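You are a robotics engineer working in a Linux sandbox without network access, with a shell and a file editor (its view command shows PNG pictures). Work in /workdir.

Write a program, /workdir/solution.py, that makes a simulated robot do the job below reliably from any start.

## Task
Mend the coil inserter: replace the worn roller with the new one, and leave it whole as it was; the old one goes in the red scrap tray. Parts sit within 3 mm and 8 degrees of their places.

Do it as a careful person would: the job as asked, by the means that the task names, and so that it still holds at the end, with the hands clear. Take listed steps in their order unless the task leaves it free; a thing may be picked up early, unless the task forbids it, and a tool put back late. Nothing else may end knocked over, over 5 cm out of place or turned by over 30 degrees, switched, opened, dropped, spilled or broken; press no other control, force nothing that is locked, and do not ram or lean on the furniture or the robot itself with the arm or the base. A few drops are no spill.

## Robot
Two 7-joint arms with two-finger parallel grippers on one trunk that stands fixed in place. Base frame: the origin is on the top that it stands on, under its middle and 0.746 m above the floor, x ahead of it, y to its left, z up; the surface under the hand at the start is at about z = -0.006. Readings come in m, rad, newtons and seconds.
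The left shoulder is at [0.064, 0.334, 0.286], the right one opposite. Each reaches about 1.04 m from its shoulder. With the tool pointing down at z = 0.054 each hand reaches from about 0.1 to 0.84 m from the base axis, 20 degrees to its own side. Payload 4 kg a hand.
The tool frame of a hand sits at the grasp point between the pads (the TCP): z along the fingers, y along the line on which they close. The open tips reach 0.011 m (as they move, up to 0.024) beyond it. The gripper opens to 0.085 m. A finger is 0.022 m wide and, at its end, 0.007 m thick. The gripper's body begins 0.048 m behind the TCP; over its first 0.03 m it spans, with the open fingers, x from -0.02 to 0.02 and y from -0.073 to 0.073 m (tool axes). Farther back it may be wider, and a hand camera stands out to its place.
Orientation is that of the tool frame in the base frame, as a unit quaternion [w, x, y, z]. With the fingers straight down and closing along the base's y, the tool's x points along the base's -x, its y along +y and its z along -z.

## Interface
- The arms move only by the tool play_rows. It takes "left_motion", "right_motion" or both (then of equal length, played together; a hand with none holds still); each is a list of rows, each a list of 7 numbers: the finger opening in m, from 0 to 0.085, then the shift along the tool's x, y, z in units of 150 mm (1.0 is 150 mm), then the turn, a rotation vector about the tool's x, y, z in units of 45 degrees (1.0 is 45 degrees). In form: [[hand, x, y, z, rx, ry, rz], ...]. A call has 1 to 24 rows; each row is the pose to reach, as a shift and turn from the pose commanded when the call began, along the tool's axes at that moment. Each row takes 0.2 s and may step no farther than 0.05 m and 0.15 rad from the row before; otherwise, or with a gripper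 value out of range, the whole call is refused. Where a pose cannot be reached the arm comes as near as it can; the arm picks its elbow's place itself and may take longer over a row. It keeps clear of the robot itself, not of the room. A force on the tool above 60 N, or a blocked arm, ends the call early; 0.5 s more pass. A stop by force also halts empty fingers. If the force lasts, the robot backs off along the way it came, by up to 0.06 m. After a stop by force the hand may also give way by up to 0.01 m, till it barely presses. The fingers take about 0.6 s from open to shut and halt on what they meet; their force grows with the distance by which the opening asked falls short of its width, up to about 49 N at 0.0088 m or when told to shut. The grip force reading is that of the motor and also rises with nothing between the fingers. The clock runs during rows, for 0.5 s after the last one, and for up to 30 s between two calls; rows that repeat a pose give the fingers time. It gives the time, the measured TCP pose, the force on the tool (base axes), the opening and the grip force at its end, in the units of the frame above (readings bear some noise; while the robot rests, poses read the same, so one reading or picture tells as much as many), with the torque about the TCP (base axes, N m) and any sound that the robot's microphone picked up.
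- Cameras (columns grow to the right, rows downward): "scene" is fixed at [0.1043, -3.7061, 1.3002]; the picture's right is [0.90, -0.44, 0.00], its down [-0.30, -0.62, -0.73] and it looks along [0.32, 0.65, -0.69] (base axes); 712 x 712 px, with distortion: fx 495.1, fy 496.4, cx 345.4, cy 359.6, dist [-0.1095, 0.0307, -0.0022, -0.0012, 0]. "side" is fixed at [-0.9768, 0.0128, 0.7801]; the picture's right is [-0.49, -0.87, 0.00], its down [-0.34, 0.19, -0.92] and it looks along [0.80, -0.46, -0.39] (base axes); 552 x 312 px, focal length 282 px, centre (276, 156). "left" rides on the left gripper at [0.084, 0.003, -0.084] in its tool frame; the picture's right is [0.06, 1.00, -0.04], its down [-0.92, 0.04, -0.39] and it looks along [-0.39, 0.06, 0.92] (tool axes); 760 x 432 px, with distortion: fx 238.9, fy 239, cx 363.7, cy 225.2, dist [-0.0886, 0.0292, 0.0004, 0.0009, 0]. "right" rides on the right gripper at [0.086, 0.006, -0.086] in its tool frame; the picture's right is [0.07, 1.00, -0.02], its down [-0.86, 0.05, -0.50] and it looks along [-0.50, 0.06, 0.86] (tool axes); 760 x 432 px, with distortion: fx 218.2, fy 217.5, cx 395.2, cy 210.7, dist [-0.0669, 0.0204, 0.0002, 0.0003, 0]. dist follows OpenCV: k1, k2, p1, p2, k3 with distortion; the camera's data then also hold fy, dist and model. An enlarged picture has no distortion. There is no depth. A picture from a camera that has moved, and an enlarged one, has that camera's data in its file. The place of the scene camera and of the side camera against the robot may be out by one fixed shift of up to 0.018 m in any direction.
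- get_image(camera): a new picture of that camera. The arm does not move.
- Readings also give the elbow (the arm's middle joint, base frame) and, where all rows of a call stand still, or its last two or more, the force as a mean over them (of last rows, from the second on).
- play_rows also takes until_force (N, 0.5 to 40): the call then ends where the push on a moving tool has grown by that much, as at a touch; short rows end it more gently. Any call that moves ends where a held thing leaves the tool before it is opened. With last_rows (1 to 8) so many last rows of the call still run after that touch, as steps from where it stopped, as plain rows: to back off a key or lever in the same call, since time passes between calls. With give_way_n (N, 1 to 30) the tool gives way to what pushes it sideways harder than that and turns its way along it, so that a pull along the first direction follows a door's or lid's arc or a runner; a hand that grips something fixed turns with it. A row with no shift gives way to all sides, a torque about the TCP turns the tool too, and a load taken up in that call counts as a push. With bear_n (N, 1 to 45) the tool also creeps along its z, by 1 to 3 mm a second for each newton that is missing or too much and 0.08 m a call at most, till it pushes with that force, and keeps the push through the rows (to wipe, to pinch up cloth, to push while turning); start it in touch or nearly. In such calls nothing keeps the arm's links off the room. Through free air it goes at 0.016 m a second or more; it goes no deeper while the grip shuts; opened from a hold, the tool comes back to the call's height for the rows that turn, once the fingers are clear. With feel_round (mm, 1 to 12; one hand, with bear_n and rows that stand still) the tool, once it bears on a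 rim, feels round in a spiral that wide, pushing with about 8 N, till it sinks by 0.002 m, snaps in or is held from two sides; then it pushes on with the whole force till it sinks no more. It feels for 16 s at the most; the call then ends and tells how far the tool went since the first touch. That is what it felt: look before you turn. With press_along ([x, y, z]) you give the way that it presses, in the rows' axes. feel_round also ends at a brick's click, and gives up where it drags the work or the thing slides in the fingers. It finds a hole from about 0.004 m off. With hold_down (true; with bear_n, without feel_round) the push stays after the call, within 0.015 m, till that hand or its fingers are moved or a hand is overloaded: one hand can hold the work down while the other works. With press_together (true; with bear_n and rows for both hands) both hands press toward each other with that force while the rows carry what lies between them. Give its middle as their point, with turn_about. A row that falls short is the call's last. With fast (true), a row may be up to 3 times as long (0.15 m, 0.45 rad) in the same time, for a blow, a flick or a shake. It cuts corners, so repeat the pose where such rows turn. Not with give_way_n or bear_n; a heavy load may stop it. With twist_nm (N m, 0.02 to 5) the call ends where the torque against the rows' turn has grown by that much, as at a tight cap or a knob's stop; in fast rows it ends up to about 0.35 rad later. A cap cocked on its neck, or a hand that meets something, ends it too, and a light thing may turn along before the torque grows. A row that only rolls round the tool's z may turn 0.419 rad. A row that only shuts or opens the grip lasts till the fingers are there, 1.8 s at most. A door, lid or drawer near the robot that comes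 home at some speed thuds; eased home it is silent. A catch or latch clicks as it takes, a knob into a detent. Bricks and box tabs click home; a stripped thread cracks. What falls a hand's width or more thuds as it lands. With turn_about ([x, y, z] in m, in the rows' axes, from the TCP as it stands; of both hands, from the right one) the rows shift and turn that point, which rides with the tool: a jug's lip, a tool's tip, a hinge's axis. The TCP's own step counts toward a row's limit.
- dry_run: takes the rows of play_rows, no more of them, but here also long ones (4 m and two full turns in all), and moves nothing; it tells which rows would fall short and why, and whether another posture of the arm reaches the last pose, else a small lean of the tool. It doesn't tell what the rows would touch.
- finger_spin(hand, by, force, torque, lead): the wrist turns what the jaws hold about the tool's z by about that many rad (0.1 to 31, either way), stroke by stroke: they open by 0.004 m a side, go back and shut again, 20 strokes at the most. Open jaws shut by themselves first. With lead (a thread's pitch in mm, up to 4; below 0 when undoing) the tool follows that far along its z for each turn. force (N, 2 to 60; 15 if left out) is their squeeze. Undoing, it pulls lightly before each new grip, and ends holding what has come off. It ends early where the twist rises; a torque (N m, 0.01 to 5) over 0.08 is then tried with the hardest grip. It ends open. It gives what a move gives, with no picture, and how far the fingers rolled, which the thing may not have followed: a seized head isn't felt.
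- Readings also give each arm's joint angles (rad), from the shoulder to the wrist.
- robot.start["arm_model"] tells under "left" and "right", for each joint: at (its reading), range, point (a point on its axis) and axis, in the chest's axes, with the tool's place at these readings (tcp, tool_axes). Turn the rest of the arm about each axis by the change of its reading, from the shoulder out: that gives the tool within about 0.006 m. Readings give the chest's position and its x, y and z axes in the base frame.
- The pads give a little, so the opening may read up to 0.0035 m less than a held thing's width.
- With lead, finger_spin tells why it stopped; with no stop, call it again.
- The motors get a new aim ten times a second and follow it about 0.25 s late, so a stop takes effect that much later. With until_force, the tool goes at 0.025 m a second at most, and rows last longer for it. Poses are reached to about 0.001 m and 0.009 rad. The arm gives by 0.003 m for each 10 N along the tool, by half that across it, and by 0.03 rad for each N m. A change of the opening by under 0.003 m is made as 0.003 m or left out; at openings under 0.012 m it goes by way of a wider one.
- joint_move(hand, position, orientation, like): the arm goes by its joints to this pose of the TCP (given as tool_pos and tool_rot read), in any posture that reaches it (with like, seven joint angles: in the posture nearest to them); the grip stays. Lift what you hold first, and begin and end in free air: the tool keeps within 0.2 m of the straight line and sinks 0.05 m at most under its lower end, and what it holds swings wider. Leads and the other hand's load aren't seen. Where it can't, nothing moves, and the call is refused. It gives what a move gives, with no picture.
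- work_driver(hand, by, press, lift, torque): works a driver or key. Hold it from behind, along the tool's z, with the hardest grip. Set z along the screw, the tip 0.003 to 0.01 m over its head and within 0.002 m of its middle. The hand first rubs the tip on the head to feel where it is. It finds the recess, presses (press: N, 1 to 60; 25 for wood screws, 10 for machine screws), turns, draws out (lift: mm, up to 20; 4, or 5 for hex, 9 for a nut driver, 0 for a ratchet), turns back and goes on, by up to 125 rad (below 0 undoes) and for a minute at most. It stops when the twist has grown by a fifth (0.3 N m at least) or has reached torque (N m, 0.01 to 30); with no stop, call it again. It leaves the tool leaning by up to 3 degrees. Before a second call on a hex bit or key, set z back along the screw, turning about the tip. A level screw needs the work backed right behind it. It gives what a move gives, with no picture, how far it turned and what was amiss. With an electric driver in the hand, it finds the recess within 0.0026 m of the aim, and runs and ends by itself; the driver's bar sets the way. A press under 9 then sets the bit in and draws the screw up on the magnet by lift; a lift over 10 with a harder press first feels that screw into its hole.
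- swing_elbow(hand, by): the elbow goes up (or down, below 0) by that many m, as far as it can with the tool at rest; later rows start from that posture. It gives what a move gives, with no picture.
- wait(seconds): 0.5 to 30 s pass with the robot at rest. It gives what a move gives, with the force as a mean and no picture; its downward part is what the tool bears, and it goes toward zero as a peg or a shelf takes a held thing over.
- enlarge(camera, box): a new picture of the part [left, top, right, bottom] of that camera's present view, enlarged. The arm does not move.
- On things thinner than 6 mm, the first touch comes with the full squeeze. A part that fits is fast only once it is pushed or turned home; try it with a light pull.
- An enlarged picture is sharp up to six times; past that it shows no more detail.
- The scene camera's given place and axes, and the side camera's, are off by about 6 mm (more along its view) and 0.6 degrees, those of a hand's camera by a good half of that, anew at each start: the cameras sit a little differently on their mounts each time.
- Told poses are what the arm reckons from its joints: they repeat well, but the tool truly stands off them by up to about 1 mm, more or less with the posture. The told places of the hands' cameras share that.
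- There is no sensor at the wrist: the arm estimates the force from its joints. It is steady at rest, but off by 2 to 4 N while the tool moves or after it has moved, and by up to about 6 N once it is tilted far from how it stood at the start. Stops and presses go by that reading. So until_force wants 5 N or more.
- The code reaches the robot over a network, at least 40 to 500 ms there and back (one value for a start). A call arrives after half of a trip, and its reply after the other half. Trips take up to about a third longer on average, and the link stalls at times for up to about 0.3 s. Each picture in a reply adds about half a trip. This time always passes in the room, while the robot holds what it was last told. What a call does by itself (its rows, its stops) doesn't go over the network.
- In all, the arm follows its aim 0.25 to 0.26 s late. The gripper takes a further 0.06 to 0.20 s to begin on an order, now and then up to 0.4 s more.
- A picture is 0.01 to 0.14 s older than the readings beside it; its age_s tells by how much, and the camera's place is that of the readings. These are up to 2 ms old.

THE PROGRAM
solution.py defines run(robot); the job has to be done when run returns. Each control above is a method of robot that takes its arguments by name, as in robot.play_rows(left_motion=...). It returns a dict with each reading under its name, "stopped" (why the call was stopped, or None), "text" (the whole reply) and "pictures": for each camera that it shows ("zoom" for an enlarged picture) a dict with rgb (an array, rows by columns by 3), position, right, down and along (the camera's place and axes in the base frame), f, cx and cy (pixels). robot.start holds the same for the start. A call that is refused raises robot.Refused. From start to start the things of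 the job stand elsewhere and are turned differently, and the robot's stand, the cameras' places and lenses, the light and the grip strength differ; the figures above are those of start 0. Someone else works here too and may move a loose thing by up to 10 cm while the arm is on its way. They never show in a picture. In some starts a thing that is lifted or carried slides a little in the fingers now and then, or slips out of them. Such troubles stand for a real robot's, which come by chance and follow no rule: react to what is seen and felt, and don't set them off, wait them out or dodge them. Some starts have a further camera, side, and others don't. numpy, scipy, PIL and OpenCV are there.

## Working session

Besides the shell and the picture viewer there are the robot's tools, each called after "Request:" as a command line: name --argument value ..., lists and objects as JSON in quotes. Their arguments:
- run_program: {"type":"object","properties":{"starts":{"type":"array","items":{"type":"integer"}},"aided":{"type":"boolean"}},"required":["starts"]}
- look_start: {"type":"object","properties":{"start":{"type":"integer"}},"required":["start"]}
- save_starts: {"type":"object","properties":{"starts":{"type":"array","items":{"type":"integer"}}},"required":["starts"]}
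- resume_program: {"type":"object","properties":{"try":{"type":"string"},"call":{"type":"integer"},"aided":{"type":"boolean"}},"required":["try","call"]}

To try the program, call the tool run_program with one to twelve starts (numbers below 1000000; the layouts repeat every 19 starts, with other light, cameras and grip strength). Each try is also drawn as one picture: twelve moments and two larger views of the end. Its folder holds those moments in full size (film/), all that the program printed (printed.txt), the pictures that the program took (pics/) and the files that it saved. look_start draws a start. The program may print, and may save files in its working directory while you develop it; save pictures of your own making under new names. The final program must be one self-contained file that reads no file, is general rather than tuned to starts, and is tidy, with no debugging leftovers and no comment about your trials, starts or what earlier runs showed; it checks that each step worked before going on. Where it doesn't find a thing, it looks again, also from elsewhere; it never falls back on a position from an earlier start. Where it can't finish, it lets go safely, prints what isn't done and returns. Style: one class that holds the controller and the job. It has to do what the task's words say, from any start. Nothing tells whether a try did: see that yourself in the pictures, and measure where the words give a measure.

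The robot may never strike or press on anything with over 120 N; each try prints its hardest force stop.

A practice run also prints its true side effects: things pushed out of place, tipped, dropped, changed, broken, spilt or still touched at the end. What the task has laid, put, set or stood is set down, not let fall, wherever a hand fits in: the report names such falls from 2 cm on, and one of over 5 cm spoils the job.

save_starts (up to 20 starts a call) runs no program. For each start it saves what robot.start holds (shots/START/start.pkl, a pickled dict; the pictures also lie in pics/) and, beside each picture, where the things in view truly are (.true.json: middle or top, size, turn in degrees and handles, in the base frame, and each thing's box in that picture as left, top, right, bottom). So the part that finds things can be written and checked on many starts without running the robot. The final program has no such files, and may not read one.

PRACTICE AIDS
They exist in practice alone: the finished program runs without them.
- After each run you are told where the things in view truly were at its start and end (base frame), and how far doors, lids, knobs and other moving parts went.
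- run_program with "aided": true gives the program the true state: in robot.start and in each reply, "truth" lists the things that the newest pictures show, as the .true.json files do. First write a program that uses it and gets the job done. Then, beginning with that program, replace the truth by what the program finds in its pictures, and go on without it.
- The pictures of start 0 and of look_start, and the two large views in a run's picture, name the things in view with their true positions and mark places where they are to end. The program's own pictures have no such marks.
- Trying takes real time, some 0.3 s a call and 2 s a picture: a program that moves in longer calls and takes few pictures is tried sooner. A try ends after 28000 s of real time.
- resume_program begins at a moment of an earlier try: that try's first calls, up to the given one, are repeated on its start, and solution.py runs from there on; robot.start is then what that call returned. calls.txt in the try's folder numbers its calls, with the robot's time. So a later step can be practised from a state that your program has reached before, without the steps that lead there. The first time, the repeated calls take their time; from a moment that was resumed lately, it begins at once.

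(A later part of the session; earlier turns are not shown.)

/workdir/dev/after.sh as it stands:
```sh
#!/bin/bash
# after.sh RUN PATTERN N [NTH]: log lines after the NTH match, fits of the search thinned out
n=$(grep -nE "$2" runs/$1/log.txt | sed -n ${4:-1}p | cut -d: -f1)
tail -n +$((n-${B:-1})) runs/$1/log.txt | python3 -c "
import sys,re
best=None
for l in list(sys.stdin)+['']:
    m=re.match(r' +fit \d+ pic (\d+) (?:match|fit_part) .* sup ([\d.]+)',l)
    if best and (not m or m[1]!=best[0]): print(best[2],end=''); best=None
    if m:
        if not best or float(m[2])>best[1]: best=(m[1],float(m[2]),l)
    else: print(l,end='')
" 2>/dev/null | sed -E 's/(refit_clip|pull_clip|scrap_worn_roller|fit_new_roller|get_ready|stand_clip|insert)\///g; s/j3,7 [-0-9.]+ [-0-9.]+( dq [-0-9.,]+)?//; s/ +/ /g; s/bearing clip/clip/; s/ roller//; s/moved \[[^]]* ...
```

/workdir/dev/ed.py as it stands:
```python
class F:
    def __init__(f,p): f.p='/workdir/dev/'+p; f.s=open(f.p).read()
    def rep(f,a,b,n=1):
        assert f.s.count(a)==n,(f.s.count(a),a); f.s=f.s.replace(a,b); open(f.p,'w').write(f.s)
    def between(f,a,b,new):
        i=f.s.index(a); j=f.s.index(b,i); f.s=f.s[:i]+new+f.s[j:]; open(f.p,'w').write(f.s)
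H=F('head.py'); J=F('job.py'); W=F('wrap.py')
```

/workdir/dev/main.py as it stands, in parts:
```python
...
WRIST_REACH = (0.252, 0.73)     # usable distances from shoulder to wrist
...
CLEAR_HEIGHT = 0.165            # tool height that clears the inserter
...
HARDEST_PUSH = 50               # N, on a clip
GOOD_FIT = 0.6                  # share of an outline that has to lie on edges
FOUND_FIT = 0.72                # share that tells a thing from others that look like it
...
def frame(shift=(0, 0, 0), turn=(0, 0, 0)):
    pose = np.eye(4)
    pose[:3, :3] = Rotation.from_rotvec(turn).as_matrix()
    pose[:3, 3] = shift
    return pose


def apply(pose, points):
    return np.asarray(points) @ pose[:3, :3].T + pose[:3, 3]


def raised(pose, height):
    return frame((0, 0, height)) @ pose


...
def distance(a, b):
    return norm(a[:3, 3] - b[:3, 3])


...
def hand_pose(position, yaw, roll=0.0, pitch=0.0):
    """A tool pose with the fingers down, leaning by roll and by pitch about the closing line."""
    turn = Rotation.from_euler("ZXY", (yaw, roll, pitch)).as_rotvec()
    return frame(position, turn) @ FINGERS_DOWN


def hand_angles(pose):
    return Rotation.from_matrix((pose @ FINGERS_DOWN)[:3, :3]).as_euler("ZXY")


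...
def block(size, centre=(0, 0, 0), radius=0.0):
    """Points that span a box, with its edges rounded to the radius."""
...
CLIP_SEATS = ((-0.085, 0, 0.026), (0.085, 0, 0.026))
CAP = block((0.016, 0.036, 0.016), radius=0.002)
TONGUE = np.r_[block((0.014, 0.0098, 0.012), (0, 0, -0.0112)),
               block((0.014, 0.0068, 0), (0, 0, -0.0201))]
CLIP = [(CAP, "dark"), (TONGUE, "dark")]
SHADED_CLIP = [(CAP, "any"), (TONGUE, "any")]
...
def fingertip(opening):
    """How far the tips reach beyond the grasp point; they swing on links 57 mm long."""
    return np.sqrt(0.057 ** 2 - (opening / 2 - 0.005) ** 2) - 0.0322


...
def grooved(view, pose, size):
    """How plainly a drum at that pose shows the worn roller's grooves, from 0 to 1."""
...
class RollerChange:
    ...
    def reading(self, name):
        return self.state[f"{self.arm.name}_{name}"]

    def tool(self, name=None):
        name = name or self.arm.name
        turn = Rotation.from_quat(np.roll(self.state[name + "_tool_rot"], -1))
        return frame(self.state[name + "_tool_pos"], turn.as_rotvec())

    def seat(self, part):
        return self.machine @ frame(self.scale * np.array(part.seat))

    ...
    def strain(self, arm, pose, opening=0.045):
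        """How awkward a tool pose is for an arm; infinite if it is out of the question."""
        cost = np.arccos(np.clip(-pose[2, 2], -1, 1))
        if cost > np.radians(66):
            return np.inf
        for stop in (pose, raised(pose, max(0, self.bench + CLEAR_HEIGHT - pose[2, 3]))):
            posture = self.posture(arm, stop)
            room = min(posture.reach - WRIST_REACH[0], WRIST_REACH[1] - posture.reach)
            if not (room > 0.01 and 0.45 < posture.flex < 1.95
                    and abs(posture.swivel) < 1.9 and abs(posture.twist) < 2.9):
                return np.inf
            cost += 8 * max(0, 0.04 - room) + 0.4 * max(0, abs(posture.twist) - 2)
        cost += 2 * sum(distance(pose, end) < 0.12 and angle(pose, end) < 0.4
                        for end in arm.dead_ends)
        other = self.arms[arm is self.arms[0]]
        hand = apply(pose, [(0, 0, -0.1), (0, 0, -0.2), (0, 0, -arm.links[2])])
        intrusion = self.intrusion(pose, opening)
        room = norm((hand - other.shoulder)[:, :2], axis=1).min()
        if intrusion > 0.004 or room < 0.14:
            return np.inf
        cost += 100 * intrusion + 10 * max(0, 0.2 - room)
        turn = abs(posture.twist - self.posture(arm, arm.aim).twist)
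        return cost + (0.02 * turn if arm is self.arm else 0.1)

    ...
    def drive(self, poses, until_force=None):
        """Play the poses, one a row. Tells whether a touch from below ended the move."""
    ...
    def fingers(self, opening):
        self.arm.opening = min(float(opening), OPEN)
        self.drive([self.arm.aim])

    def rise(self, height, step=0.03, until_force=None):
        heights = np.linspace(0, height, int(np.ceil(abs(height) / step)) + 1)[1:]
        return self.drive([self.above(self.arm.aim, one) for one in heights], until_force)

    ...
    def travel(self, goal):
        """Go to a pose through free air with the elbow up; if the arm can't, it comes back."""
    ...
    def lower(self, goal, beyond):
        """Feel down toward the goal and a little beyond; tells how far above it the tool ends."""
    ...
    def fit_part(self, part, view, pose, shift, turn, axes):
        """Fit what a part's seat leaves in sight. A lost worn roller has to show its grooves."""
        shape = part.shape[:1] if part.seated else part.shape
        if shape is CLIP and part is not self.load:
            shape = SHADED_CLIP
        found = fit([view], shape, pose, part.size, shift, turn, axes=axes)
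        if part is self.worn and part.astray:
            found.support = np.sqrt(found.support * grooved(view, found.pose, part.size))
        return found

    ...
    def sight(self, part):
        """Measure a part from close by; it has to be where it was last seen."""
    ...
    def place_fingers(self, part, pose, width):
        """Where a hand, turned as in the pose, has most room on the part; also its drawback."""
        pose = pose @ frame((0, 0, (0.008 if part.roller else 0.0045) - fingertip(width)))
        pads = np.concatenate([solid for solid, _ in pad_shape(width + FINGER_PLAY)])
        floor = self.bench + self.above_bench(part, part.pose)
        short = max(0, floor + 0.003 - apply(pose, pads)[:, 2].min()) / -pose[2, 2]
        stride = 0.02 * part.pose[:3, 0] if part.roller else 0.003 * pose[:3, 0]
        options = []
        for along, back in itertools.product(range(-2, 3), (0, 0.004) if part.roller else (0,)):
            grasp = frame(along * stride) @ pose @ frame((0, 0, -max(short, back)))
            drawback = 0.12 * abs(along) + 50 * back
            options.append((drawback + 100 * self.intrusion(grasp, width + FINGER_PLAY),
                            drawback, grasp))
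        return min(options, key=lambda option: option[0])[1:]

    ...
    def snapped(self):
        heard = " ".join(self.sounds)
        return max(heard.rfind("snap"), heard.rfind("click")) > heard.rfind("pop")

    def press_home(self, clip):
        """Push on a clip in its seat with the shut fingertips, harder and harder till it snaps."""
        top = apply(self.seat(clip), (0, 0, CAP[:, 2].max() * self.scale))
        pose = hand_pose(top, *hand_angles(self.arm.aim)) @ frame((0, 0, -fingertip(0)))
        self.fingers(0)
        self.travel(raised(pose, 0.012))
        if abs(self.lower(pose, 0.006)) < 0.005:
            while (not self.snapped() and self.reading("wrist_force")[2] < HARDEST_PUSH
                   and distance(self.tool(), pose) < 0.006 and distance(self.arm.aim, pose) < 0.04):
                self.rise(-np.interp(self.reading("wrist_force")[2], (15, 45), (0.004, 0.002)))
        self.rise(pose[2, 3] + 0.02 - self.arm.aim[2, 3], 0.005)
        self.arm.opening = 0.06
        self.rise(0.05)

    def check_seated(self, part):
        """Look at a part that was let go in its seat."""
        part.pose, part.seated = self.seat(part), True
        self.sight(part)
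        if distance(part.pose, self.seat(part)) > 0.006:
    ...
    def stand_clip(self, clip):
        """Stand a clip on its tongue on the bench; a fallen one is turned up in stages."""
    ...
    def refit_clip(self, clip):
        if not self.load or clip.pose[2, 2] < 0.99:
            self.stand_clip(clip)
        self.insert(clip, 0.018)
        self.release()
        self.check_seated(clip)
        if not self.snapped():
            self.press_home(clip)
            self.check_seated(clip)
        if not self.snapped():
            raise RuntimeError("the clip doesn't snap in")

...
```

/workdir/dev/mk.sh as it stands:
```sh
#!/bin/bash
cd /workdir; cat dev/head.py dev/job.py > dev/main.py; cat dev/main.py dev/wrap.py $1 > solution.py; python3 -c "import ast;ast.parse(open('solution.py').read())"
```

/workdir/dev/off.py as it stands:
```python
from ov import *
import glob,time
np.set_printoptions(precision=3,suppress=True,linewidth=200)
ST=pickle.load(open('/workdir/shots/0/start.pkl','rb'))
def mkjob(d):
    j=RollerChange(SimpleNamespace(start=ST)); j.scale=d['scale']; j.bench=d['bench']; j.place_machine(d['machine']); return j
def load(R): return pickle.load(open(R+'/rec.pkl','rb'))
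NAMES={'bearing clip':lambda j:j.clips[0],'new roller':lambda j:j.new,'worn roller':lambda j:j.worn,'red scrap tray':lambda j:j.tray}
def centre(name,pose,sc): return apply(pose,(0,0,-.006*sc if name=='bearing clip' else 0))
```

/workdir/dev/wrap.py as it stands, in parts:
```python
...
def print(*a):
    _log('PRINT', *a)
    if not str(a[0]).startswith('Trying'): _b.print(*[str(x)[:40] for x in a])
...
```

```bash
cd /workdir && n=$(grep -n "fingers missed" runs/019_start57/log.txt | head -1 | cut -d: -f1); tail -n +$n runs/019_start57/log.txt | grep -v " fit " | sed -E 's/(refit_clip|pull_clip|scrap_worn_roller|fit_new_roller|get_ready|stand_clip|insert)\///g; s/F \[[^]]*\] w [0-9.]+ g[0-9]+ //; s/ hand out of reach, approached as far as the arm can//; s/ +/ /g' | cut -c1-230 | head -75
```

```text
PRINT Trying again: the fingers missed the bearing clip
112 202s back_off/rise l [0.1602, -0.0839, 0.16] [123 0 0] j3,7 -0.3 -0.5 dq -0.2,0.0,-0.3,0.0,0.2,0.0,-0.2 
113 204s locate/hover/travel l [0.1602, -0.085, 0.225] [120 0 0] j3,7 -0.3 -0.4 dq -0.3,0.0,-0.3,-0.0,0.1,0.0,-0.1 
 TRUTH bearing clip [0.104, -0.101, 0.006] -35.0 40
116 208s locate/hover/travel l [0.106, -0.1006, 0.225] [90 0 0] j3,7 -0.5 -0.1 dq -0.3,0.0,-0.5,-0.0,0.2,0.0,-0.2 
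118 213s clip_places/free_spots/hover/switch_to/stand_by/travel l [0.2742, 0.2558, 0.3654] [70 0 0] j3,7 0.1 1.6 dq 0.1,0.0,0.1,-0.0,0.0,0.0,0.0 
119 216s clip_places/free_spots/hover/travel r [0.1998, -0.2046, 0.2253] [120 0 0] j3,7 -0.9 -1.1 dq -1.4,-0.2,-0.9,-0.0,-0.4,0.1,0.7 
120 218s clip_places/free_spots/hover/travel swing_elbow r [0.1998, -0.2056, 0.2251] [120 0 0] j3,7 -0.5 -1.6 dq -0.7,-0.0,-0.5,-0.0,-0.1,0.0,0.2 
122 222s take/travel r [0.1578, -0.0322, 0.1146] [145 39 -16] j3,7 -0.7 -2.0 dq -0.5,0.2,-0.7,-0.0,0.4,-0.0,-0.5 
123 224s take/travel swing_elbow r [0.1578, -0.0324, 0.115] [145 39 -16] j3,7 -0.1 -1.6 dq -0.1,0.0,-0.1,0.0,0.1,-0.0,-0.0 
125 226s take/close_on/travel r [0.139, -0.0598, 0.07] [145 39 -16] j3,7 -0.1 -1.5 dq -0.1,0.0,-0.1,0.0,0.1,-0.0,-0.1 
126 230s take/close_on/lower r [0.1221, -0.083, 0.0349] [145 39 -16] j3,7 -0.1 -1.5 dq -0.1,0.0,-0.1,0.0,0.1,-0.0,-0.1 
127 231s take/close_on/fingers r [0.1224, -0.0829, 0.0477] [145 40 -16] j3,7 -0.1 -1.5 dq -0.1,0.0,-0.1,0.0,0.1,-0.0,-0.1 
128 233s take/close_on/fingers r [0.122, -0.0831, 0.0473] [145 41 -16] j3,7 -0.1 -1.5 dq -0.1,0.0,-0.1,0.0,0.1,-0.0,-0.1 
PRINT Trying again: the fingers missed the bearing clip
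129 236s back_off/rise r [0.1772, -0.0066, 0.1496] [145 39 -16] j3,7 -0.1 -1.6 dq -0.1,-0.0,-0.1,0.0,0.0,-0.0,-0.0 
130 239s locate/hover/travel r [0.1047, -0.1008, 0.2119] [180 -1 1] j3,7 -0.2 -1.4 dq -0.2,-0.0,-0.2,0.0,-0.0,0.0,0.0 
131 240s locate/hover/travel/arrive r [0.1057, -0.1003, 0.2117] [180 -1 1] j3,7 -0.2 -1.4 dq -0.2,-0.0,-0.2,0.0,-0.0,0.0,0.0 
132 244s locate/hover/travel/retrace r [0.1771, -0.0039, 0.16] [145 41 -16] j3,7 -0.1 -1.6 dq -0.1,-0.0,-0.1,0.0,0.0,-0.0,-0.0 
PRINT Trying again: the arm fell short of its goal
133 244s back_off/rise r [0.1781, -0.0032, 0.1612] [145 41 -16] j3,7 -0.1 -1.6 dq -0.1,-0.0,-0.1,0.0,0.0,-0.0,-0.0 
134 247s locate/hover/travel r [0.1079, -0.0988, 0.2253] [150 -1 0] j3,7 -0.1 -1.9 dq -0.2,-0.0,-0.1,0.0,-0.0,-0.0,0.0 
137 254s locate/hover/travel r [0.1065, -0.0965, 0.2244] [-90 0 0] j3,7 -0.1 0.2 dq -0.1,-0.0,-0.1,0.0,-0.0,-0.0,0.0 
139 257s clip_places/free_spots/hover/travel r [0.1995, -0.206, 0.2244] [-120 0 0] j3,7 0.3 0.2 dq 0.3,-0.0,0.3,0.0,0.1,0.0,-0.1 
141 261s take/switch_to/stand_by/travel r [0.1376, -0.5466, 0.3644] [-160 0 0] j3,7 0.8 0.7 dq 1.7,-0.4,0.8,0.0,0.5,0.2,-0.9 
142 263s take/switch_to/stand_by/travel swing_elbow r [0.1385, -0.5468, 0.3643] [-160 0 0] j3,7 0.7 1.3 dq 0.9,-0.1,0.7,0.0,0.2,0.0,-0.3 
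143 270s take/travel l [0.1919, 0.0551, 0.1871] [-112 0 0] j3,7 -0.5 -2.5 dq -0.5,0.0,-0.5,-0.0,0.1,0.0,-0.1 
144 274s take/travel l [0.1565, -0.0322, 0.1106] [-36 -40 8] j3,7 0.8 -2.0 dq 0.6,0.1,0.8,0.0,-0.2,0.5,0.2 
145 276s take/travel swing_elbow l [0.1563, -0.0321, 0.1106] [-36 -40 8] j3,7 0.4 -2.1 dq 0.3,0.0,0.4,0.0,-0.1,0.2,0.1 
147 277s take/close_on/travel l [0.1339, -0.0629, 0.0656] [-36 -39 8] j3,7 0.4 -2.0 dq 0.2,0.0,0.4,0.0,-0.1,0.2,0.1 
148 280s take/close_on/lower l [0.1179, -0.086, 0.0305] [-36 -39 8] j3,7 0.3 -2.0 dq 0.2,0.0,0.3,0.0,-0.0,0.2,0.0 
149 282s take/close_on/fingers l [0.118, -0.086, 0.0308] [-36 -39 8] j3,7 0.3 -2.0 dq 0.2,0.0,0.3,0.0,-0.0,0.2,0.0 
 INHAND bearing clip [-2. -0.2 32.1] -36.0 39
151 284s take/rise l [0.1178, -0.0856, 0.0545] [-36 -39 8] j3,7 0.3 -2.1 dq 0.2,0.0,0.3,0.0,-0.1,0.2,0.0 
152 287s carry/travel l [0.1178, -0.0863, 0.1601] [-35 -6 1] j3,7 1.3 -3.1 dq 0.8,0.3,1.3,0.0,-0.8,0.4,-5.5 {'left': "row 9 (row 9: the arm would meet the robot's body; short by 0.0 m and 0.105 rad)"}
153 288s carry/travel/arrive l [0.1179, -0.0862, 0.1596] [-35 -6 1] j3,7 1.3 -3.1 dq 0.8,0.3,1.3,0.0,-0.7,0.4,-5.5 
154 291s carry/travel/retrace l [0.1184, -0.0853, 0.0545] [-36 -39 8] j3,7 0.8 -2.0 dq 0.6,0.2,0.8,0.0,-0.1,0.6,0.1 
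PRINT Trying again: the arm fell short of its goal
155 296s back_off/rise l [0.1184, -0.0859, 0.1602] [-36 -39 8] j3,7 1.0 -2.3 dq 0.7,0.2,1.0,0.0,-0.2,0.5,0.2 
156 298s clip_places/free_spots/hover/travel l [0.1188, -0.0863, 0.1601] [-36 -5 1] j3,7 1.3 -3.1 dq 0.8,0.3,1.3,0.0,-0.8,0.4,-5.5 {'left': "row 5 (row 5: the arm would meet the robot's body; short by 0.001 m and 0.087 rad)"}
157 299s clip_places/free_spots/hover/travel/arrive l [0.1186, -0.0861, 0.1602] [-36 -5 1] j3,7 1.3 -3.1 dq 0.8,0.3,1.3,0.0,-0.8,0.4,-5.5 
158 301s clip_places/free_spots/hover/travel/retrace l [0.1183, -0.0857, 0.1603] [-36 -39 8] j3,7 1.0 -2.3 dq 0.7,0.2,1.0,0.0,-0.2,0.5,0.2 
PRINT Trying again: the arm fell short of its goal
159 302s back_off/rise l [0.1185, -0.0855, 0.161] [-35 -39 8] j3,7 1.0 -2.3 dq 0.7,0.2,1.0,0.0,-0.2,0.5,0.3 
160 304s clip_places/free_spots/hover/travel l [0.1185, -0.0859, 0.1609] [-36 -5 1] j3,7 1.3 -3.1 dq 0.8,0.3,1.3,0.0,-0.8,0.4,-5.5 {'left': "row 5 (row 5: the arm would meet the robot's body; short by 0.0 m and 0.087 rad)"}
161 305s clip_places/free_spots/hover/travel/arrive l [0.1183, -0.0857, 0.161] [-36 -5 1] j3,7 1.3 -3.1 dq 0.8,0.3,1.3,0.0,-0.8,0.4,-5.5 
162 307s clip_places/free_spots/hover/travel/retrace l [0.118, -0.0851, 0.1625] [-36 -39 8] j3,7 1.1 -2.3 dq 0.7,0.2,1.1,0.0,-0.2,0.5,0.2 
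PRINT Trying again: the arm fell short of its goal
163 308s back_off/rise l [0.1184, -0.0853, 0.163] [-36 -39 8] j3,7 1.1 -2.3 dq 0.7,0.2,1.1,0.0,-0.2,0.5,0.2 
 INHAND bearing clip [-2. 0.2 31.9] -35.0 39
165 310s put_back/travel l [0.1178, -0.0837, 0.0721] [-35 -39 8] j3,7 0.9 -2.1 dq 0.6,0.2,0.9,0.0,-0.1,0.6,0.1 
166 312s put_back/travel swing_elbow l [0.1176, -0.0837, 0.0722] [-35 -39 8] j3,7 0.3 -2.1 dq 0.2,0.0,0.3,0.0,-0.1,0.2,0.1 
167 316s put_back/lower l [0.1181, -0.083, 0.0309] [-36 -39 8] j3,7 0.3 -1.9 dq 0.2,0.0,0.3,0.0,-0.0,0.2,0.0 {'stopped': 'TOUCH'}
168 317s put_back/release/fingers l [0.1179, -0.0832, 0.0309] [-36 -39 8] j3,7 0.3 -1.9 dq 0.2,0.0,0.3,0.0,-0.0,0.2,0.0 
169 318s put_back/release/rise l [0.1316, -0.0635, 0.0613] [-35 -39 8] j3,7 0.3 -2.0 dq 0.2,0.0,0.3,0.0,-0.1,0.2,0.1 
170 319s put_back/release/rise l [0.1564, -0.0306, 0.1108] [-35 -39 7] j3,7 0.4 -2.1 dq 0.3,0.0,0.4,0.0,-0.1,0.2,0.1 
171 325s clip_places/free_spots/hover/switch_to/stand_by/travel l [0.2205, 0.1226, 0.2486] [-172 0 0] j3,7 1.1 -1.2 dq 1.2,-0.1,1.1,0.0,0.1,0.0,-0.1 
172 329s clip_places/free_spots/hover/switch_to/stand_by/travel l [0.2758, 0.255, 0.3665] [70 0 0] j3,7 0.8 0.4 dq 1.9,-0.6,0.8,0.0,0.6,0.4,-1.1 
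173 330s clip_places/free_spots/hover/switch_to/stand_by/travel/arrive l [0.2756, 0.2548, 0.3663] [70 0 0] j3,7 0.8 0.4 dq 1.9,-0.6,0.8,0.0,0.6,0.4,-1.1 
174 331s clip_places/free_spots/hover/switch_to/stand_by/travel/arrive l [0.2749, 0.2578, 0.3656] [70 0 0] j3,7 0.8 0.4 dq 1.9,-0.6,0.8,0.0,0.6,0.4,-1.1 
175 334s clip_places/free_spots/hover/switch_to/stand_by/travel swing_elbow l [0.2749, 0.2575, 0.3656] [70 0 0] j3,7 0.6 1.3 dq 0.8,-0.1,0.6,0.0,0.2,0.0,-0.3 
176 338s clip_places/free_spots/hover/travel r [0.2001, -0.2042, 0.2251] [120 0 0] j3,7 -0.9 -1.2 dq -1.3,-0.2,-0.9,-0.0,-0.3,0.1,0.6 
177 339s clip_places/free_spots/hover/travel swing_elbow r [0.1999, -0.2044, 0.2255] [120 0 0] j3,7 -0.7 -1.4 dq -1.0,-0.1,-0.7,-0.0,-0.2,0.0,0.4 
 TRUTH bearing clip [0.104, -0.098, 0.006] -35.0 40
179 343s take/switch_to/stand_by/travel r [0.1375, -0.5473, 0.3646] [-160 0 0] j3,7 0.8 1.1 dq 1.2,-0.2,0.8,0.0,0.3,0.1,-0.5 
180 345s take/switch_to/stand_by/travel swing_elbow r [0.1379, -0.5468, 0.3644] [-160 0 0] j3,7 0.6 1.3 dq 0.8,-0.1,0.6,0.0,0.1,0.0,-0.2 
181 351s take/travel l [0.1132, -0.0874, 0.1586] [-126 0 -27] j3,7 -0.3 -1.6 dq -0.2,0.0,-0.3,0.0,0.1,-0.1,-0.1 
182 352s take/travel l [0.1141, -0.0867, 0.1059] [-126 0 -32] j3,7 -0.6 -1.2 dq -0.5,0.1,-0.6,-0.0,0.5,-0.3,-0.4 
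183 354s take/travel swing_elbow l [0.1139, -0.0865, 0.1059] [-126 0 -32] j3,7 -0.3 -0.9 dq -0.2,0.0,-0.3,-0.0,0.1,-0.1,-0.1 
185 356s take/close_on/travel l [0.1143, -0.0839, 0.0621] [-126 0 -33] j3,7 -0.4 -0.4 dq -0.3,0.0,-0.4,-0.0,-0.0,-0.2,0.1 
186 358s take/close_on/lower l [0.1141, -0.0843, 0.027] [-126 0 -33] j3,7 -0.3 -0.1 dq -0.2,0.0,-0.3,-0.0,-0.1,-0.2,0.1 
187 360s take/close_on/fingers l [0.1142, -0.0844, 0.0272] [-126 0 -33] j3,7 -0.3 -0.1 dq -0.2,0.0,-0.3,0.0,-0.1,-0.2,0.1 
 INHAND bearing clip [-2.6 -0.3 27. ] -36.0 40
189 362s take/rise l [0.1147, -0.0842, 0.0507] [-126 0 -33] j3,7 -0.3 -0.2 dq -0.3,0.0,-0.3,-0.0,-0.1,-0.2,0.1 
190 367s carry/travel l [0.1189, -0.1435, 0.0716] [168 0 11] j3,7 0.2 -1.4 dq 0.1,-0.0,0.2,0.0,-0.2,-0.0,0.2 
```

```bash
cd /workdir && B=8 W=170 dev/after.sh 019_start57 "fingers missed" 9 2; for s in "019_start65 new.roller.has" "020_start67 worn.roller.has" "020_start69 new.roller.has" "020_start74 worn.roller.has" "020_start74 clip.has" "019_start65 clip.has"; do set -- $s; echo "== $s"; B=2 W=170 dev/after.sh $1 $2 14 | grep -E "left the|TRUTH|PRINT|w 0.00"; done; for r in 019_start59 019_start65 020_start74; do echo == $r; B=4 W=170 dev/after.sh $r "clip is not where" 12| grep -E "TRUTH|PRINT|fit"; done; B=12 W=170 dev/after.sh 020_start67 "is not where" 14
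```

```text
120 218s clip_places/free_spots/hover/travel swing_elbow r [0.1998, -0.2056, 0.2251] [120 0 0] F [2 0 -1] w 0.0851 g0 
122 222s take/travel r [0.1578, -0.0322, 0.1146] [145 39 -16] F [2 -2 -1] w 0.0425 g0 
123 224s take/travel swing_elbow r [0.1578, -0.0324, 0.115] [145 39 -16] F [0 -2 -1] w 0.0425 g0 
 fit 192 pic 40 fit_part clip sup 1.00 vis 1.00 [0.1063 -0.0978 0.01 ] 0.4deg ERR [0.2 0.3 -0.3]
125 226s take/close_on/travel r [0.139, -0.0598, 0.07] [145 39 -16] F [2 0 -1] w 0.0425 g0 
126 230s take/close_on/lower r [0.1221, -0.083, 0.0349] [145 39 -16] F [1 -2 -2] w 0.0425 g0 
127 231s take/close_on/fingers r [0.1224, -0.0829, 0.0477] [145 40 -16] F [4 -3 33] w 0.0004 g37 
128 233s take/close_on/fingers r [0.122, -0.0831, 0.0473] [145 41 -16] F [4 -1 0] w 0.0425 g0 
PRINT Trying again: the fingers missed the clip
== 019_start65 new.roller.has
91 183s carry/travel r [0.2694, -0.0023, 0.1067] [-62 0 0] F [0 1 0] w 0.0 g21 {'stopped': 'stopped in row 7 (right hand): the held thing left the tool; the commanded pos
PRINT Trying again: the new has slipped out of the fingers
 TRUTH new [0.257, 0.025, 0.017] -48.0 39
 TRUTH clip [0.234, -0.056, 0.006] 152.0 90
== 020_start67 worn.roller.has
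67 112s carry/travel l [0.3153, -0.1204, 0.1255] [151 -1 -1] F [-5 4 6] w 0.0 g33 {'stopped': 'stopped in row 4 (left hand): the held thing left the tool; the commanded p
PRINT Trying again: the worn has slipped out of the fingers
 TRUTH worn [0.318, -0.114, 0.076] -40.0 25
== 020_start69 new.roller.has
109 235s carry/travel r [0.2871, 0.0619, 0.0896] [-39 0 0] F [0 0 -1] w 0.0 g33 {'stopped': 'stopped in row 6 (right hand): the held thing left the tool; the commanded po
PRINT Trying again: the new has slipped out of the fingers
 TRUTH new [0.315, 0.171, 0.017] 159.0 112
== 020_start74 worn.roller.has
67 115s carry/travel l [0.3221, -0.2278, 0.1219] [48 0 0] F [0 1 -1] w 0.0 g38 {'stopped': 'stopped in row 7 (left hand): the held thing left the tool; the commanded pose
PRINT Trying again: the worn has slipped out of the fingers
== 020_start74 clip.has
216 347s carry/travel l [0.2161, -0.1868, 0.0881] [66 0 0] F [-2 1 -1] w 0.0 g37 {'stopped': 'stopped in row 23 (left hand): the held thing left the tool; the commanded p
PRINT Trying again: the clip has slipped out of the fingers
 TRUTH clip [0.202, -0.201, 0.006] 79.0 90
== 019_start65 clip.has
138 267s carry/travel l [0.2378, -0.0599, 0.0552] [151 0 0] F [0 0 1] w 0.0007 g3 {'stopped': 'stopped in row 1 (left hand): the held thing left the tool; the commanded p
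PRINT Trying again: the clip has slipped out of the fingers
== 019_start59
 fit 124 pic 52 fit_part clip sup 0.36 vis 1.00 [0.4411 -0.203 0.0819] 0.8deg 
PRINT Trying again: the clip is not where it was
 fit 131 pic 54 fit_part clip sup 0.99 vis 1.00 [0.4733 -0.2245 -0.0002] 5.2deg 
== 019_start65
 fit 137 pic 36 fit_part clip sup 0.11 vis 1.00 [0.2578 -0.0573 0.0187] 8.4deg ERR [23.4 -1.3 6.4]
PRINT Trying again: the clip is not where it was
 fit 141 pic 38 fit_part clip sup 0.92 vis 1.00 [0.2403 -0.0567 -0.0058] 3.2deg ERR [6. -0.6 -18.1]
 fit 162 pic 39 fit_part clip sup 0.89 vis 1.00 [0.2396 -0.0611 0.007 ] 8.8deg ERR [0.1 -2.1 0.9]
== 020_start74
 fit 206 pic 48 fit_part clip sup 0.90 vis 1.00 [0.3311 -0.0119 0.0851] 0.2deg 
 fit 207 pic 49 fit_part clip sup 0.02 vis 1.00 [0.2554 -0.1736 0.016 ] 7.2deg 
PRINT Trying again: the clip is not where it was
 fit 208 pic 51 fit_part clip sup 0.99 vis 1.00 [0.2636 -0.2012 0.0054] 2.2deg 
 fit 232 pic 52 fit_part clip sup 1.00 vis 1.00 [0.2643 -0.2019 0.0064] 0.2deg 
103 166s release/rise r [0.3797, -0.2542, 0.06] [-160 0 -23] F [-1 0 -2] w 0.0418 g0 
104 167s release/rise r [0.3796, -0.2545, 0.1097] [-160 0 -23] F [0 0 -2] w 0.0601 g0 
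105 169s hover/travel r [0.3737, -0.2562, 0.2244] [-150 0 0] F [-1 0 -2] w 0.0853 g0 
 TRUTH worn [0.372, -0.256, 0.015] 20.0 11
 fit 145 pic 35 match red scrap tray sup 1.00 vis 1.00 [0.3746 -0.2562 0.0087] 0.0deg size 0.980 1.070 ERR [0.6 -0.2 0.7]
 fit 149 pic 36 fit_part worn sup 0.58 vis 0.80 [0.4053 -0.2443 0.0063] 1.2deg ERR [33.3 11.7 -8.7] g0.73
PRINT Trying again: the worn is not where it was
108 170s back_off/rise r [0.3738, -0.2565, 0.2256] [-150 0 0] F [-1 0 -2] w 0.0853 g0 
109 171s locate/hover/travel r [0.3738, -0.2565, 0.2256] [-150 0 0] F [-1 0 -2] w 0.0853 g0 
 fit 165 pic 38 fit_part worn sup 0.68 vis 1.00 [0.3434 -0.0466 0.0682] 15.6deg ERR [-28.6 209.4 53.2] g0.75
 fit 178 pic 39 fit_part worn sup 0.64 vis 1.00 [0.3209 -0.0191 0.0676] 2.3deg ERR [-51.1 236.9 52.6] g0.78
 fit 183 pic 40 fit_part worn sup 0.62 vis 1.00 [0.3708 -0.2568 0.0076] 5.2deg ERR [-1.2 -0.8 -7.4] g0.95
 fit 200 pic 41 fit_part worn sup 0.55 vis 1.00 [0.3492 -0.0366 0.0204] 7.5deg ERR [-22.8 219.4 5.4] g0.14
 fit 213 pic 42 fit_part worn sup 0.50 vis 1.00 [0.415 -0.2405 0.006 ] 4.0deg ERR [43. 15.5 -9. ] g0.66
```

```bash
cd /workdir && B=26 W=150 dev/after.sh 019_start59 "clip is not where" 28; for r in runs/019* runs/020*; do python3 - $r <<'EOF'
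import sys,pickle
rec,views=pickle.load(open(sys.argv[1]+'/rec.pkl','rb'))
b={}
for r in rec:
    if r['where'].startswith('scrap_worn_roller/sight/') and r['name']=='worn roller':
        n=r['views'][0]['n']; b[n]=max(b.get(n,(0,0)),(round(float(r['res']['support']),2),r['n']))
print(sys.argv[1][-2:],*b.values(),end='; ')
EOF
done; python3 dev/ov.py 2 runs/020_start67 146 183 runs/019_start59 p51 p52
```

```text
 fit 119 pic 48 fit_part clip sup 0.99 vis 1.00 [0.3647 -0.2542 0.0101] 0.0deg ERR [-1.3 1.7 -0.5]
178 295s take/rise l [0.3662, -0.255, 0.0561] [135 0 0] F [0 -1 -2] w 0.0335 g43 
179 297s carry/travel l [0.4409, -0.1937, 0.1504] [135 0 0] F [-1 -2 -1] w 0.0335 g43 
 INHAND clip [-0.4 0.8 27.4] -45.0 0
 fit 120 pic 49 sight_machine machine sup 0.94 vis 0.43 [0.3822 -0.1361 0.0554] 0.0deg ERR [-0.8 -0.1 1.4]
 INHAND clip [-0.4 0.8 27.4] -45.0 0
 fit 121 pic 50 fit_part clip sup 0.99 vis 1.00 [0.4384 -0.1926 0.1279] 0.2deg ERR [-1.6 1.4 -0.8]
182 299s bring_down/travel l [0.4412, -0.1934, 0.1196] [135 0 0] F [-1 0 1] w 0.0335 g43 
183 302s bring_down/lower l [0.4413, -0.1944, 0.1011] [135 0 0] F [-2 0 1] w 0.0335 g43 {'stopped': 'TOUCH'}
184 304s release/fingers l [0.4414, -0.1945, 0.1011] [135 0 0] F [-2 0 0] w 0.0416 g0 
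185 306s release/rise l [0.4416, -0.1941, 0.1318] [135 0 0] F [0 0 -1] w 0.0416 g0 
186 307s release/rise l [0.4405, -0.1942, 0.1804] [135 0 0] F [-1 -2 -1] w 0.0605 g0 
 fit 123 pic 51 fit_part clip sup 0.94 vis 1.00 [0.44 -0.1934 0.08 ] 0.7deg ERR [-1.1 1.6 0.4]
188 309s press_home/fingers l [0.4408, -0.1942, 0.1803] [135 0 0] F [-1 -2 0] w 0.0 g31 
189 310s press_home/travel l [0.4396, -0.193, 0.1234] [135 0 0] F [0 -1 0] w 0.0 g31 
190 313s press_home/lower l [0.4397, -0.1935, 0.1097] [135 0 0] F [0 0 0] w 0.0 g33 {'stopped': 'TOUCH'}
191 314s press_home/rise l [0.4399, -0.1938, 0.1098] [135 0 0] F [-1 1 5] w 0.0 g32 
192 315s press_home/rise l [0.4408, -0.1948, 0.1101] [135 0 1] F [-2 2 10] w 0.0 g33 
193 316s press_home/rise l [0.4408, -0.1948, 0.11] [135 0 1] F [-3 3 15] w 0.0 g33 
194 317s press_home/rise l [0.4426, -0.1965, 0.1106] [135 0 1] F [-3 2 20] w 0.0 g33 
195 318s press_home/rise l [0.4426, -0.1964, 0.1105] [135 0 1] F [-3 4 24] w 0.0 g33 
196 319s press_home/rise l [0.4431, -0.1973, 0.1103] [135 0 1] F [-3 2 29] w 0.0 g33 
197 322s press_home/rise l [0.4395, -0.1935, 0.1321] [135 0 0] F [-1 -2 0] w 0.0 g31 
198 323s press_home/rise l [0.4389, -0.1928, 0.1816] [135 0 1] F [-2 -2 0] w 0.0601 g0 
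 fit 124 pic 52 fit_part clip sup 0.36 vis 1.00 [0.4411 -0.203 0.0819] 0.8deg 
PRINT Trying again: the clip is not where it was
200 324s back_off/rise l [0.439, -0.1929, 0.1821] [135 0 1] F [-2 -1 1] w 0.0601 g0 
201 326s locate/hover/travel l [0.4387, -0.1929, 0.2242] [120 0 0] F [0 -2 0] w 0.0848 g0 
57 (0.67, 119); 58 (0.69, 59); 59 (0.65, 63); 60 (0.65, 59); 61 (0.66, 59); 62 (0.68, 119); 63 (0.63, 122); 64 (0.8, 120); 65 (0.82, 59); 66 (0.83, 72); 67 (0.58, 149) (0.67, 496); 68 (0.79, 59); 69 (0.77, 59); 70 (0.78, 59); 71 (0.76, 119); 72 (0.76, 119); 73 (0.72, 59); 74 (0.75, 161); 75 (0.66, 63); 
```

View /workdir/pics/v1.png

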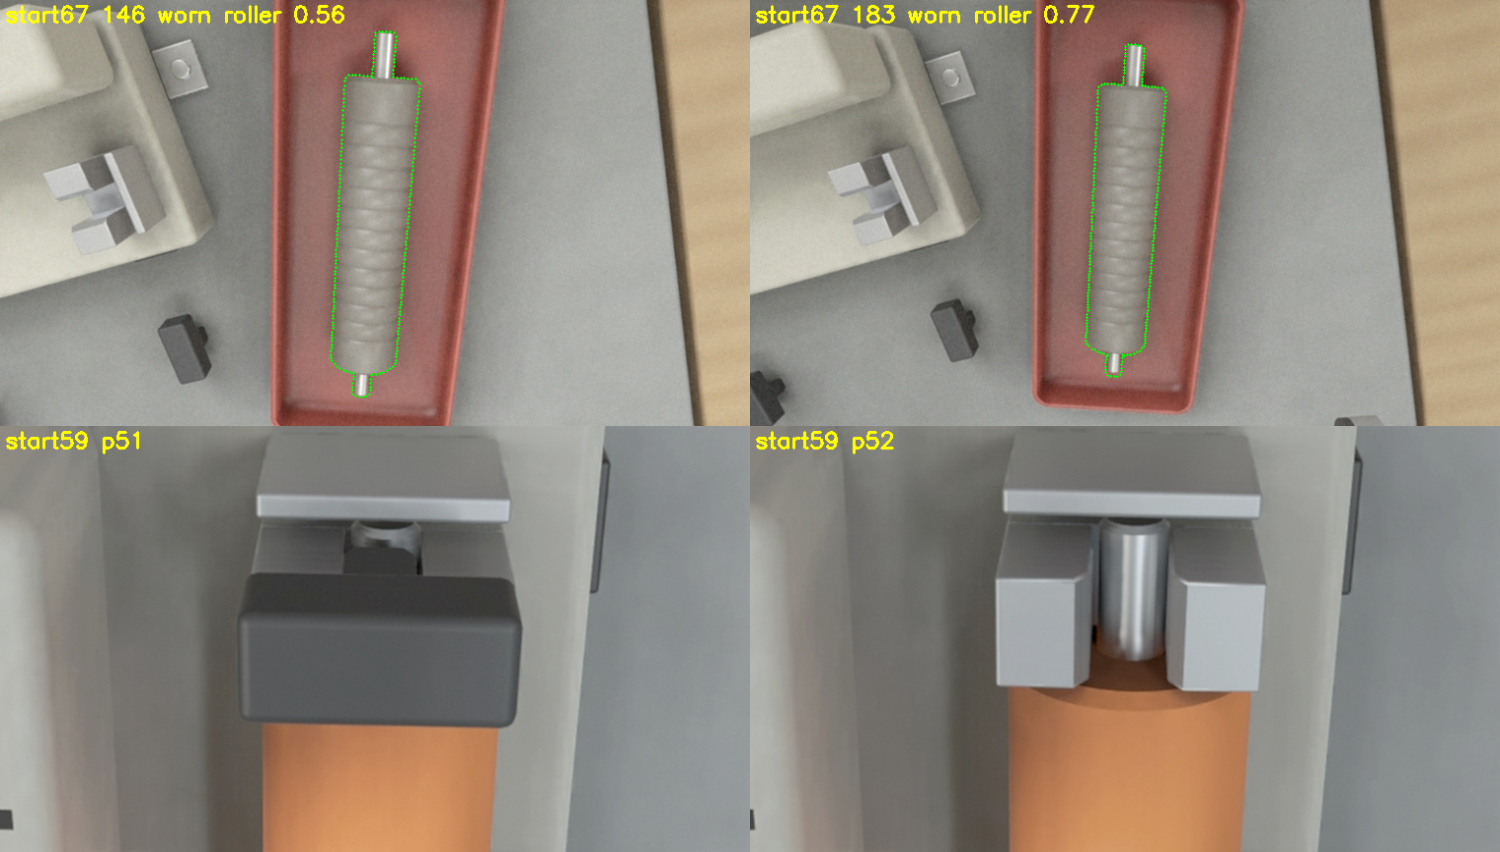

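```bash
cd /workdir/dev && cat u2.py | head -50; python3 u2.py 1 40 | tail -3; cat > /tmp/e.py <<'EOF'
from ed import *
H.between('CAP = block(','CLIP = [(CAP','''CAP = block((0.0158, 0.0355, 0.0158), radius=0.002)
TONGUE = np.r_[block((0.0138, 0.0097, 0.012), (0, 0, -0.011)),
               block((0.0138, 0.0067, 0), (0, 0, -0.0198))]
''')
J.rep('''        """Fit what a part's seat leaves in sight. A lost worn roller has to show its grooves."""
''','''        """Fit what a part's seat leaves in sight. The worn roller is also known by its grooves."""
''')
J.rep('''        if part is self.worn and part.astray:
            found.support = np.sqrt(found.support * grooved(view, found.pose, part.size))
''','''        if part is self.worn:
            both = np.sqrt(found.support * grooved(view, found.pose, part.size))
            found.support = both if part.astray else max(both, found.support)
''')
J.rep('''        if not self.load or clip.pose[2, 2] < 0.99:
            self.stand_clip(clip)
        self.insert''','''        if not (clip.seated or self.load and clip.pose[2, 2] > 0.99):
            self.stand_clip(clip)
        self.insert''')
J.between('''    def press_home(self, clip):''','''        self.rise(pose[2, 3] + 0.02''','''    def press_home(self, clip):
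        """Push on a clip with the shut fingertips, harder and harder till it snaps into its seat.

        The hand gives way to any sideways force, which would tip the clip over.
        """
        top = apply(self.seat(clip), (0, 0, CAP[:, 2].max() * self.scale))
        pose = hand_pose(top, *hand_angles(self.arm.aim)) @ frame((0, 0, -fingertip(0)))
        self.fingers(0)
        self.travel(raised(pose, 0.012))
        unloaded = np.array(self.reading("wrist_force"))
        self.lower(pose, 0.006)
        while distance(self.tool(), pose) < 0.005 and distance(self.arm.aim, pose) < 0.05:
            *sideways, push = self.reading("wrist_force") - unloaded
            if self.snapped() or push > HARDEST_PUSH:
                break
            step = np.r_[GIVE * np.array(sideways), -np.interp(push, (15, 45), (0.004, 0.002))]
            self.drive([frame(step) @ self.arm.aim])
''')
J.rep('''        self.rise(pose[2, 3] + 0.02 - self.arm.aim[2, 3], 0.005)
''','''        relief = (pose - self.arm.aim)[:3, 3]
        self.drive([frame(relief * k / 6) @ self.arm.aim for k in range(1, 7)])
        self.rise(0.02, 0.005)
''')
H.rep('''GOOD_FIT = 0.6 ''','''GIVE = 0.0004                   # m per N, by which the pushing hand gives way sideways
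GOOD_FIT = 0.6 ''')
J.between('''        for stop in (pose, raised(pose, max(0, self.bench + CLEAR''','''        cost += 2 * sum(distance(pose, end)''','''        level_twist = self.posture(arm, hand_pose(pose[:3, 3], hand_angles(pose)[0])).twist
        for stop in (pose, raised(pose, max(0, self.bench + CLEAR_HEIGHT - pose[2, 3]))):
            posture = self.posture(arm, stop)
            room = min(posture.reach - WRIST_REACH[0], WRIST_REACH[1] - posture.reach)
            twists = np.abs((posture.twist, level_twist, posture.twist - level_twist))
            if not (room > 0.01 and 0.45 < posture.flex < 1.95
                    and abs(posture.swivel) < 1.9 and twists.max() < 2.9):
                return np.inf
            cost += 8 * max(0, 0.04 - room) + 0.4 * max(0, twists[0] - 2)
''')
J.rep('''            drawback = 0.12 * abs(along) + 50 * back
''','''            drawback = 0.12 * abs(along) + 50 * max(short, back) if short < 0.009 else np.inf
''')
EOF
PYTHONPATH=. python3 /tmp/e.py && ./mk.sh && python3 u2.py 1 40 | tail -3
```

```text
from off import *
import collections,warnings; warnings.simplefilter('ignore')
def scenes():
    seen=set()
    for R in sorted(glob.glob('/workdir/runs/0*'))[::-1]:
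        L=int(R.split('start')[1])%19
        if L in seen: continue
        try: rec,views=load(R)
        except Exception: continue
        ds=[d for d in views.values() if 'free_spots' in d['where'] and 'tool' in d]
        if not ds: continue
        d=ds[0]; j=mkjob(d)
        for nm in('new roller','red scrap tray'):
            r=[r for r in rec if r['name']==nm and 'find_loose' in r['where']]
            if not r: break
            n=r[-1]['views'][-1]['n']; r=max((x for x in r if x['views'][-1]['n']==n),key=lambda x:x['res']['support'])
            p=NAMES[nm](j); p.pose=r['res']['pose']; p.size=r['res']['size']; p.astray=False
        else:
            seen.add(L); v=getview(R,d['view']); j.look=lambda *a,v=v,**k:v; j.hover=lambda *a,**k:True
            yield L,j
if __name__=='__main__':
    rng=np.random.default_rng(int(sys.argv[1])); N=int(sys.argv[2]); tot=collections.Counter(); t0=time.time()
    for L,j in scenes():
        c=j.clips[0]; c.seated=False; n=0; out=[]
        while n<N:
            x,y=rng.uniform(-.17,.17),rng.uniform(-.11,.04); k=rng.choice(5,p=[.05,.6,.15,.1,.1])
            pose=j.on_bench(c,j.machine@frame((x,y,0),(0,0,rng.uniform(0,6.3)))@frame(turn=CLIP_RESTS[k]))
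            j.chart(c); P=np.concatenate(j.solids(c,pose))
            if (j.ground(P)>j.bench+.001).any(): continue
            n+=1; c.pose=pose; s=''
            for st in range(4):
                if c.pose[2,2]>.99 and not j.in_tray(c):
                    s+='U' if j.plan_grasp(c,j.ways_round(c,j.seat(c))) else 'u!'; break
                goals=j.clip_places(c); pl=j.plan_grasp(c,goals)
                if pl is None: s+='D!'; break
                arm,g,w=pl; ih=inv(g)@c.pose; s+='xyz'[np.abs(ih[1,:3]).argmax()]
                c.pose=goals[np.argmin([j.effort(arm,c,ih,x) for x in goals])]
            else: s+='!'
            tot[('up','side','lean','end','down')[k],s]+=1
            if '!' in s: out.append('%d:%s(%.0f,%.0f)'%(k,s,x*1e3,y*1e3))
        print(L,len(j.free_spots(c)),*out,end=' | ')
    print(sorted(tot.items()),time.time()-t0)
Still running in the background as job /tmp/bash_jobs.1000/136fc0659229 (pid 7732).
```

```bash
kill -- -$(cat /tmp/bash_jobs.1000/136fc0659229/pid); cd /workdir/dev; tail -3 /tmp/bash_jobs.1000/136fc0659229/stdout | cut -c1-100;  tail -c 900 /tmp/bash_jobs.1000/136fc0659229/stdout; grep -c GIVE head.py; head -c 200 /tmp/e.py
```

```text
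            if '!' in s: out.append('%d:%s(%.0f,%.0f)'%(k,s,x*1e3,y*1e3))
        print(L,len(j.free_spots(c)),*out,end=' | ')
    print(sorted(tot.items()),time.time()-t0)
orm(0,6.3)))@frame(turn=CLIP_RESTS[k]))
            j.chart(c); P=np.concatenate(j.solids(c,pose))
            if (j.ground(P)>j.bench+.001).any(): continue
            n+=1; c.pose=pose; s=''
            for st in range(4):
                if c.pose[2,2]>.99 and not j.in_tray(c):
                    s+='U' if j.plan_grasp(c,j.ways_round(c,j.seat(c))) else 'u!'; break
                goals=j.clip_places(c); pl=j.plan_grasp(c,goals)
                if pl is None: s+='D!'; break
                arm,g,w=pl; ih=inv(g)@c.pose; s+='xyz'[np.abs(ih[1,:3]).argmax()]
                c.pose=goals[np.argmin([j.effort(arm,c,ih,x) for x in goals])]
            else: s+='!'
            tot[('up','side','lean','end','down')[k],s]+=1
            if '!' in s: out.append('%d:%s(%.0f,%.0f)'%(k,s,x*1e3,y*1e3))
        print(L,len(j.free_spots(c)),*out,end=' | ')
    print(sorted(tot.items()),time.time()-t0)
0
from ed import *
J.rep('''            if distance(arm.aim, self.tool()) > 0.003:
                self.drive([arm.aim] * 2)
            if distance(arm.aim, self.tool()) > 0.006 or angle(arm.aim, self.
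```

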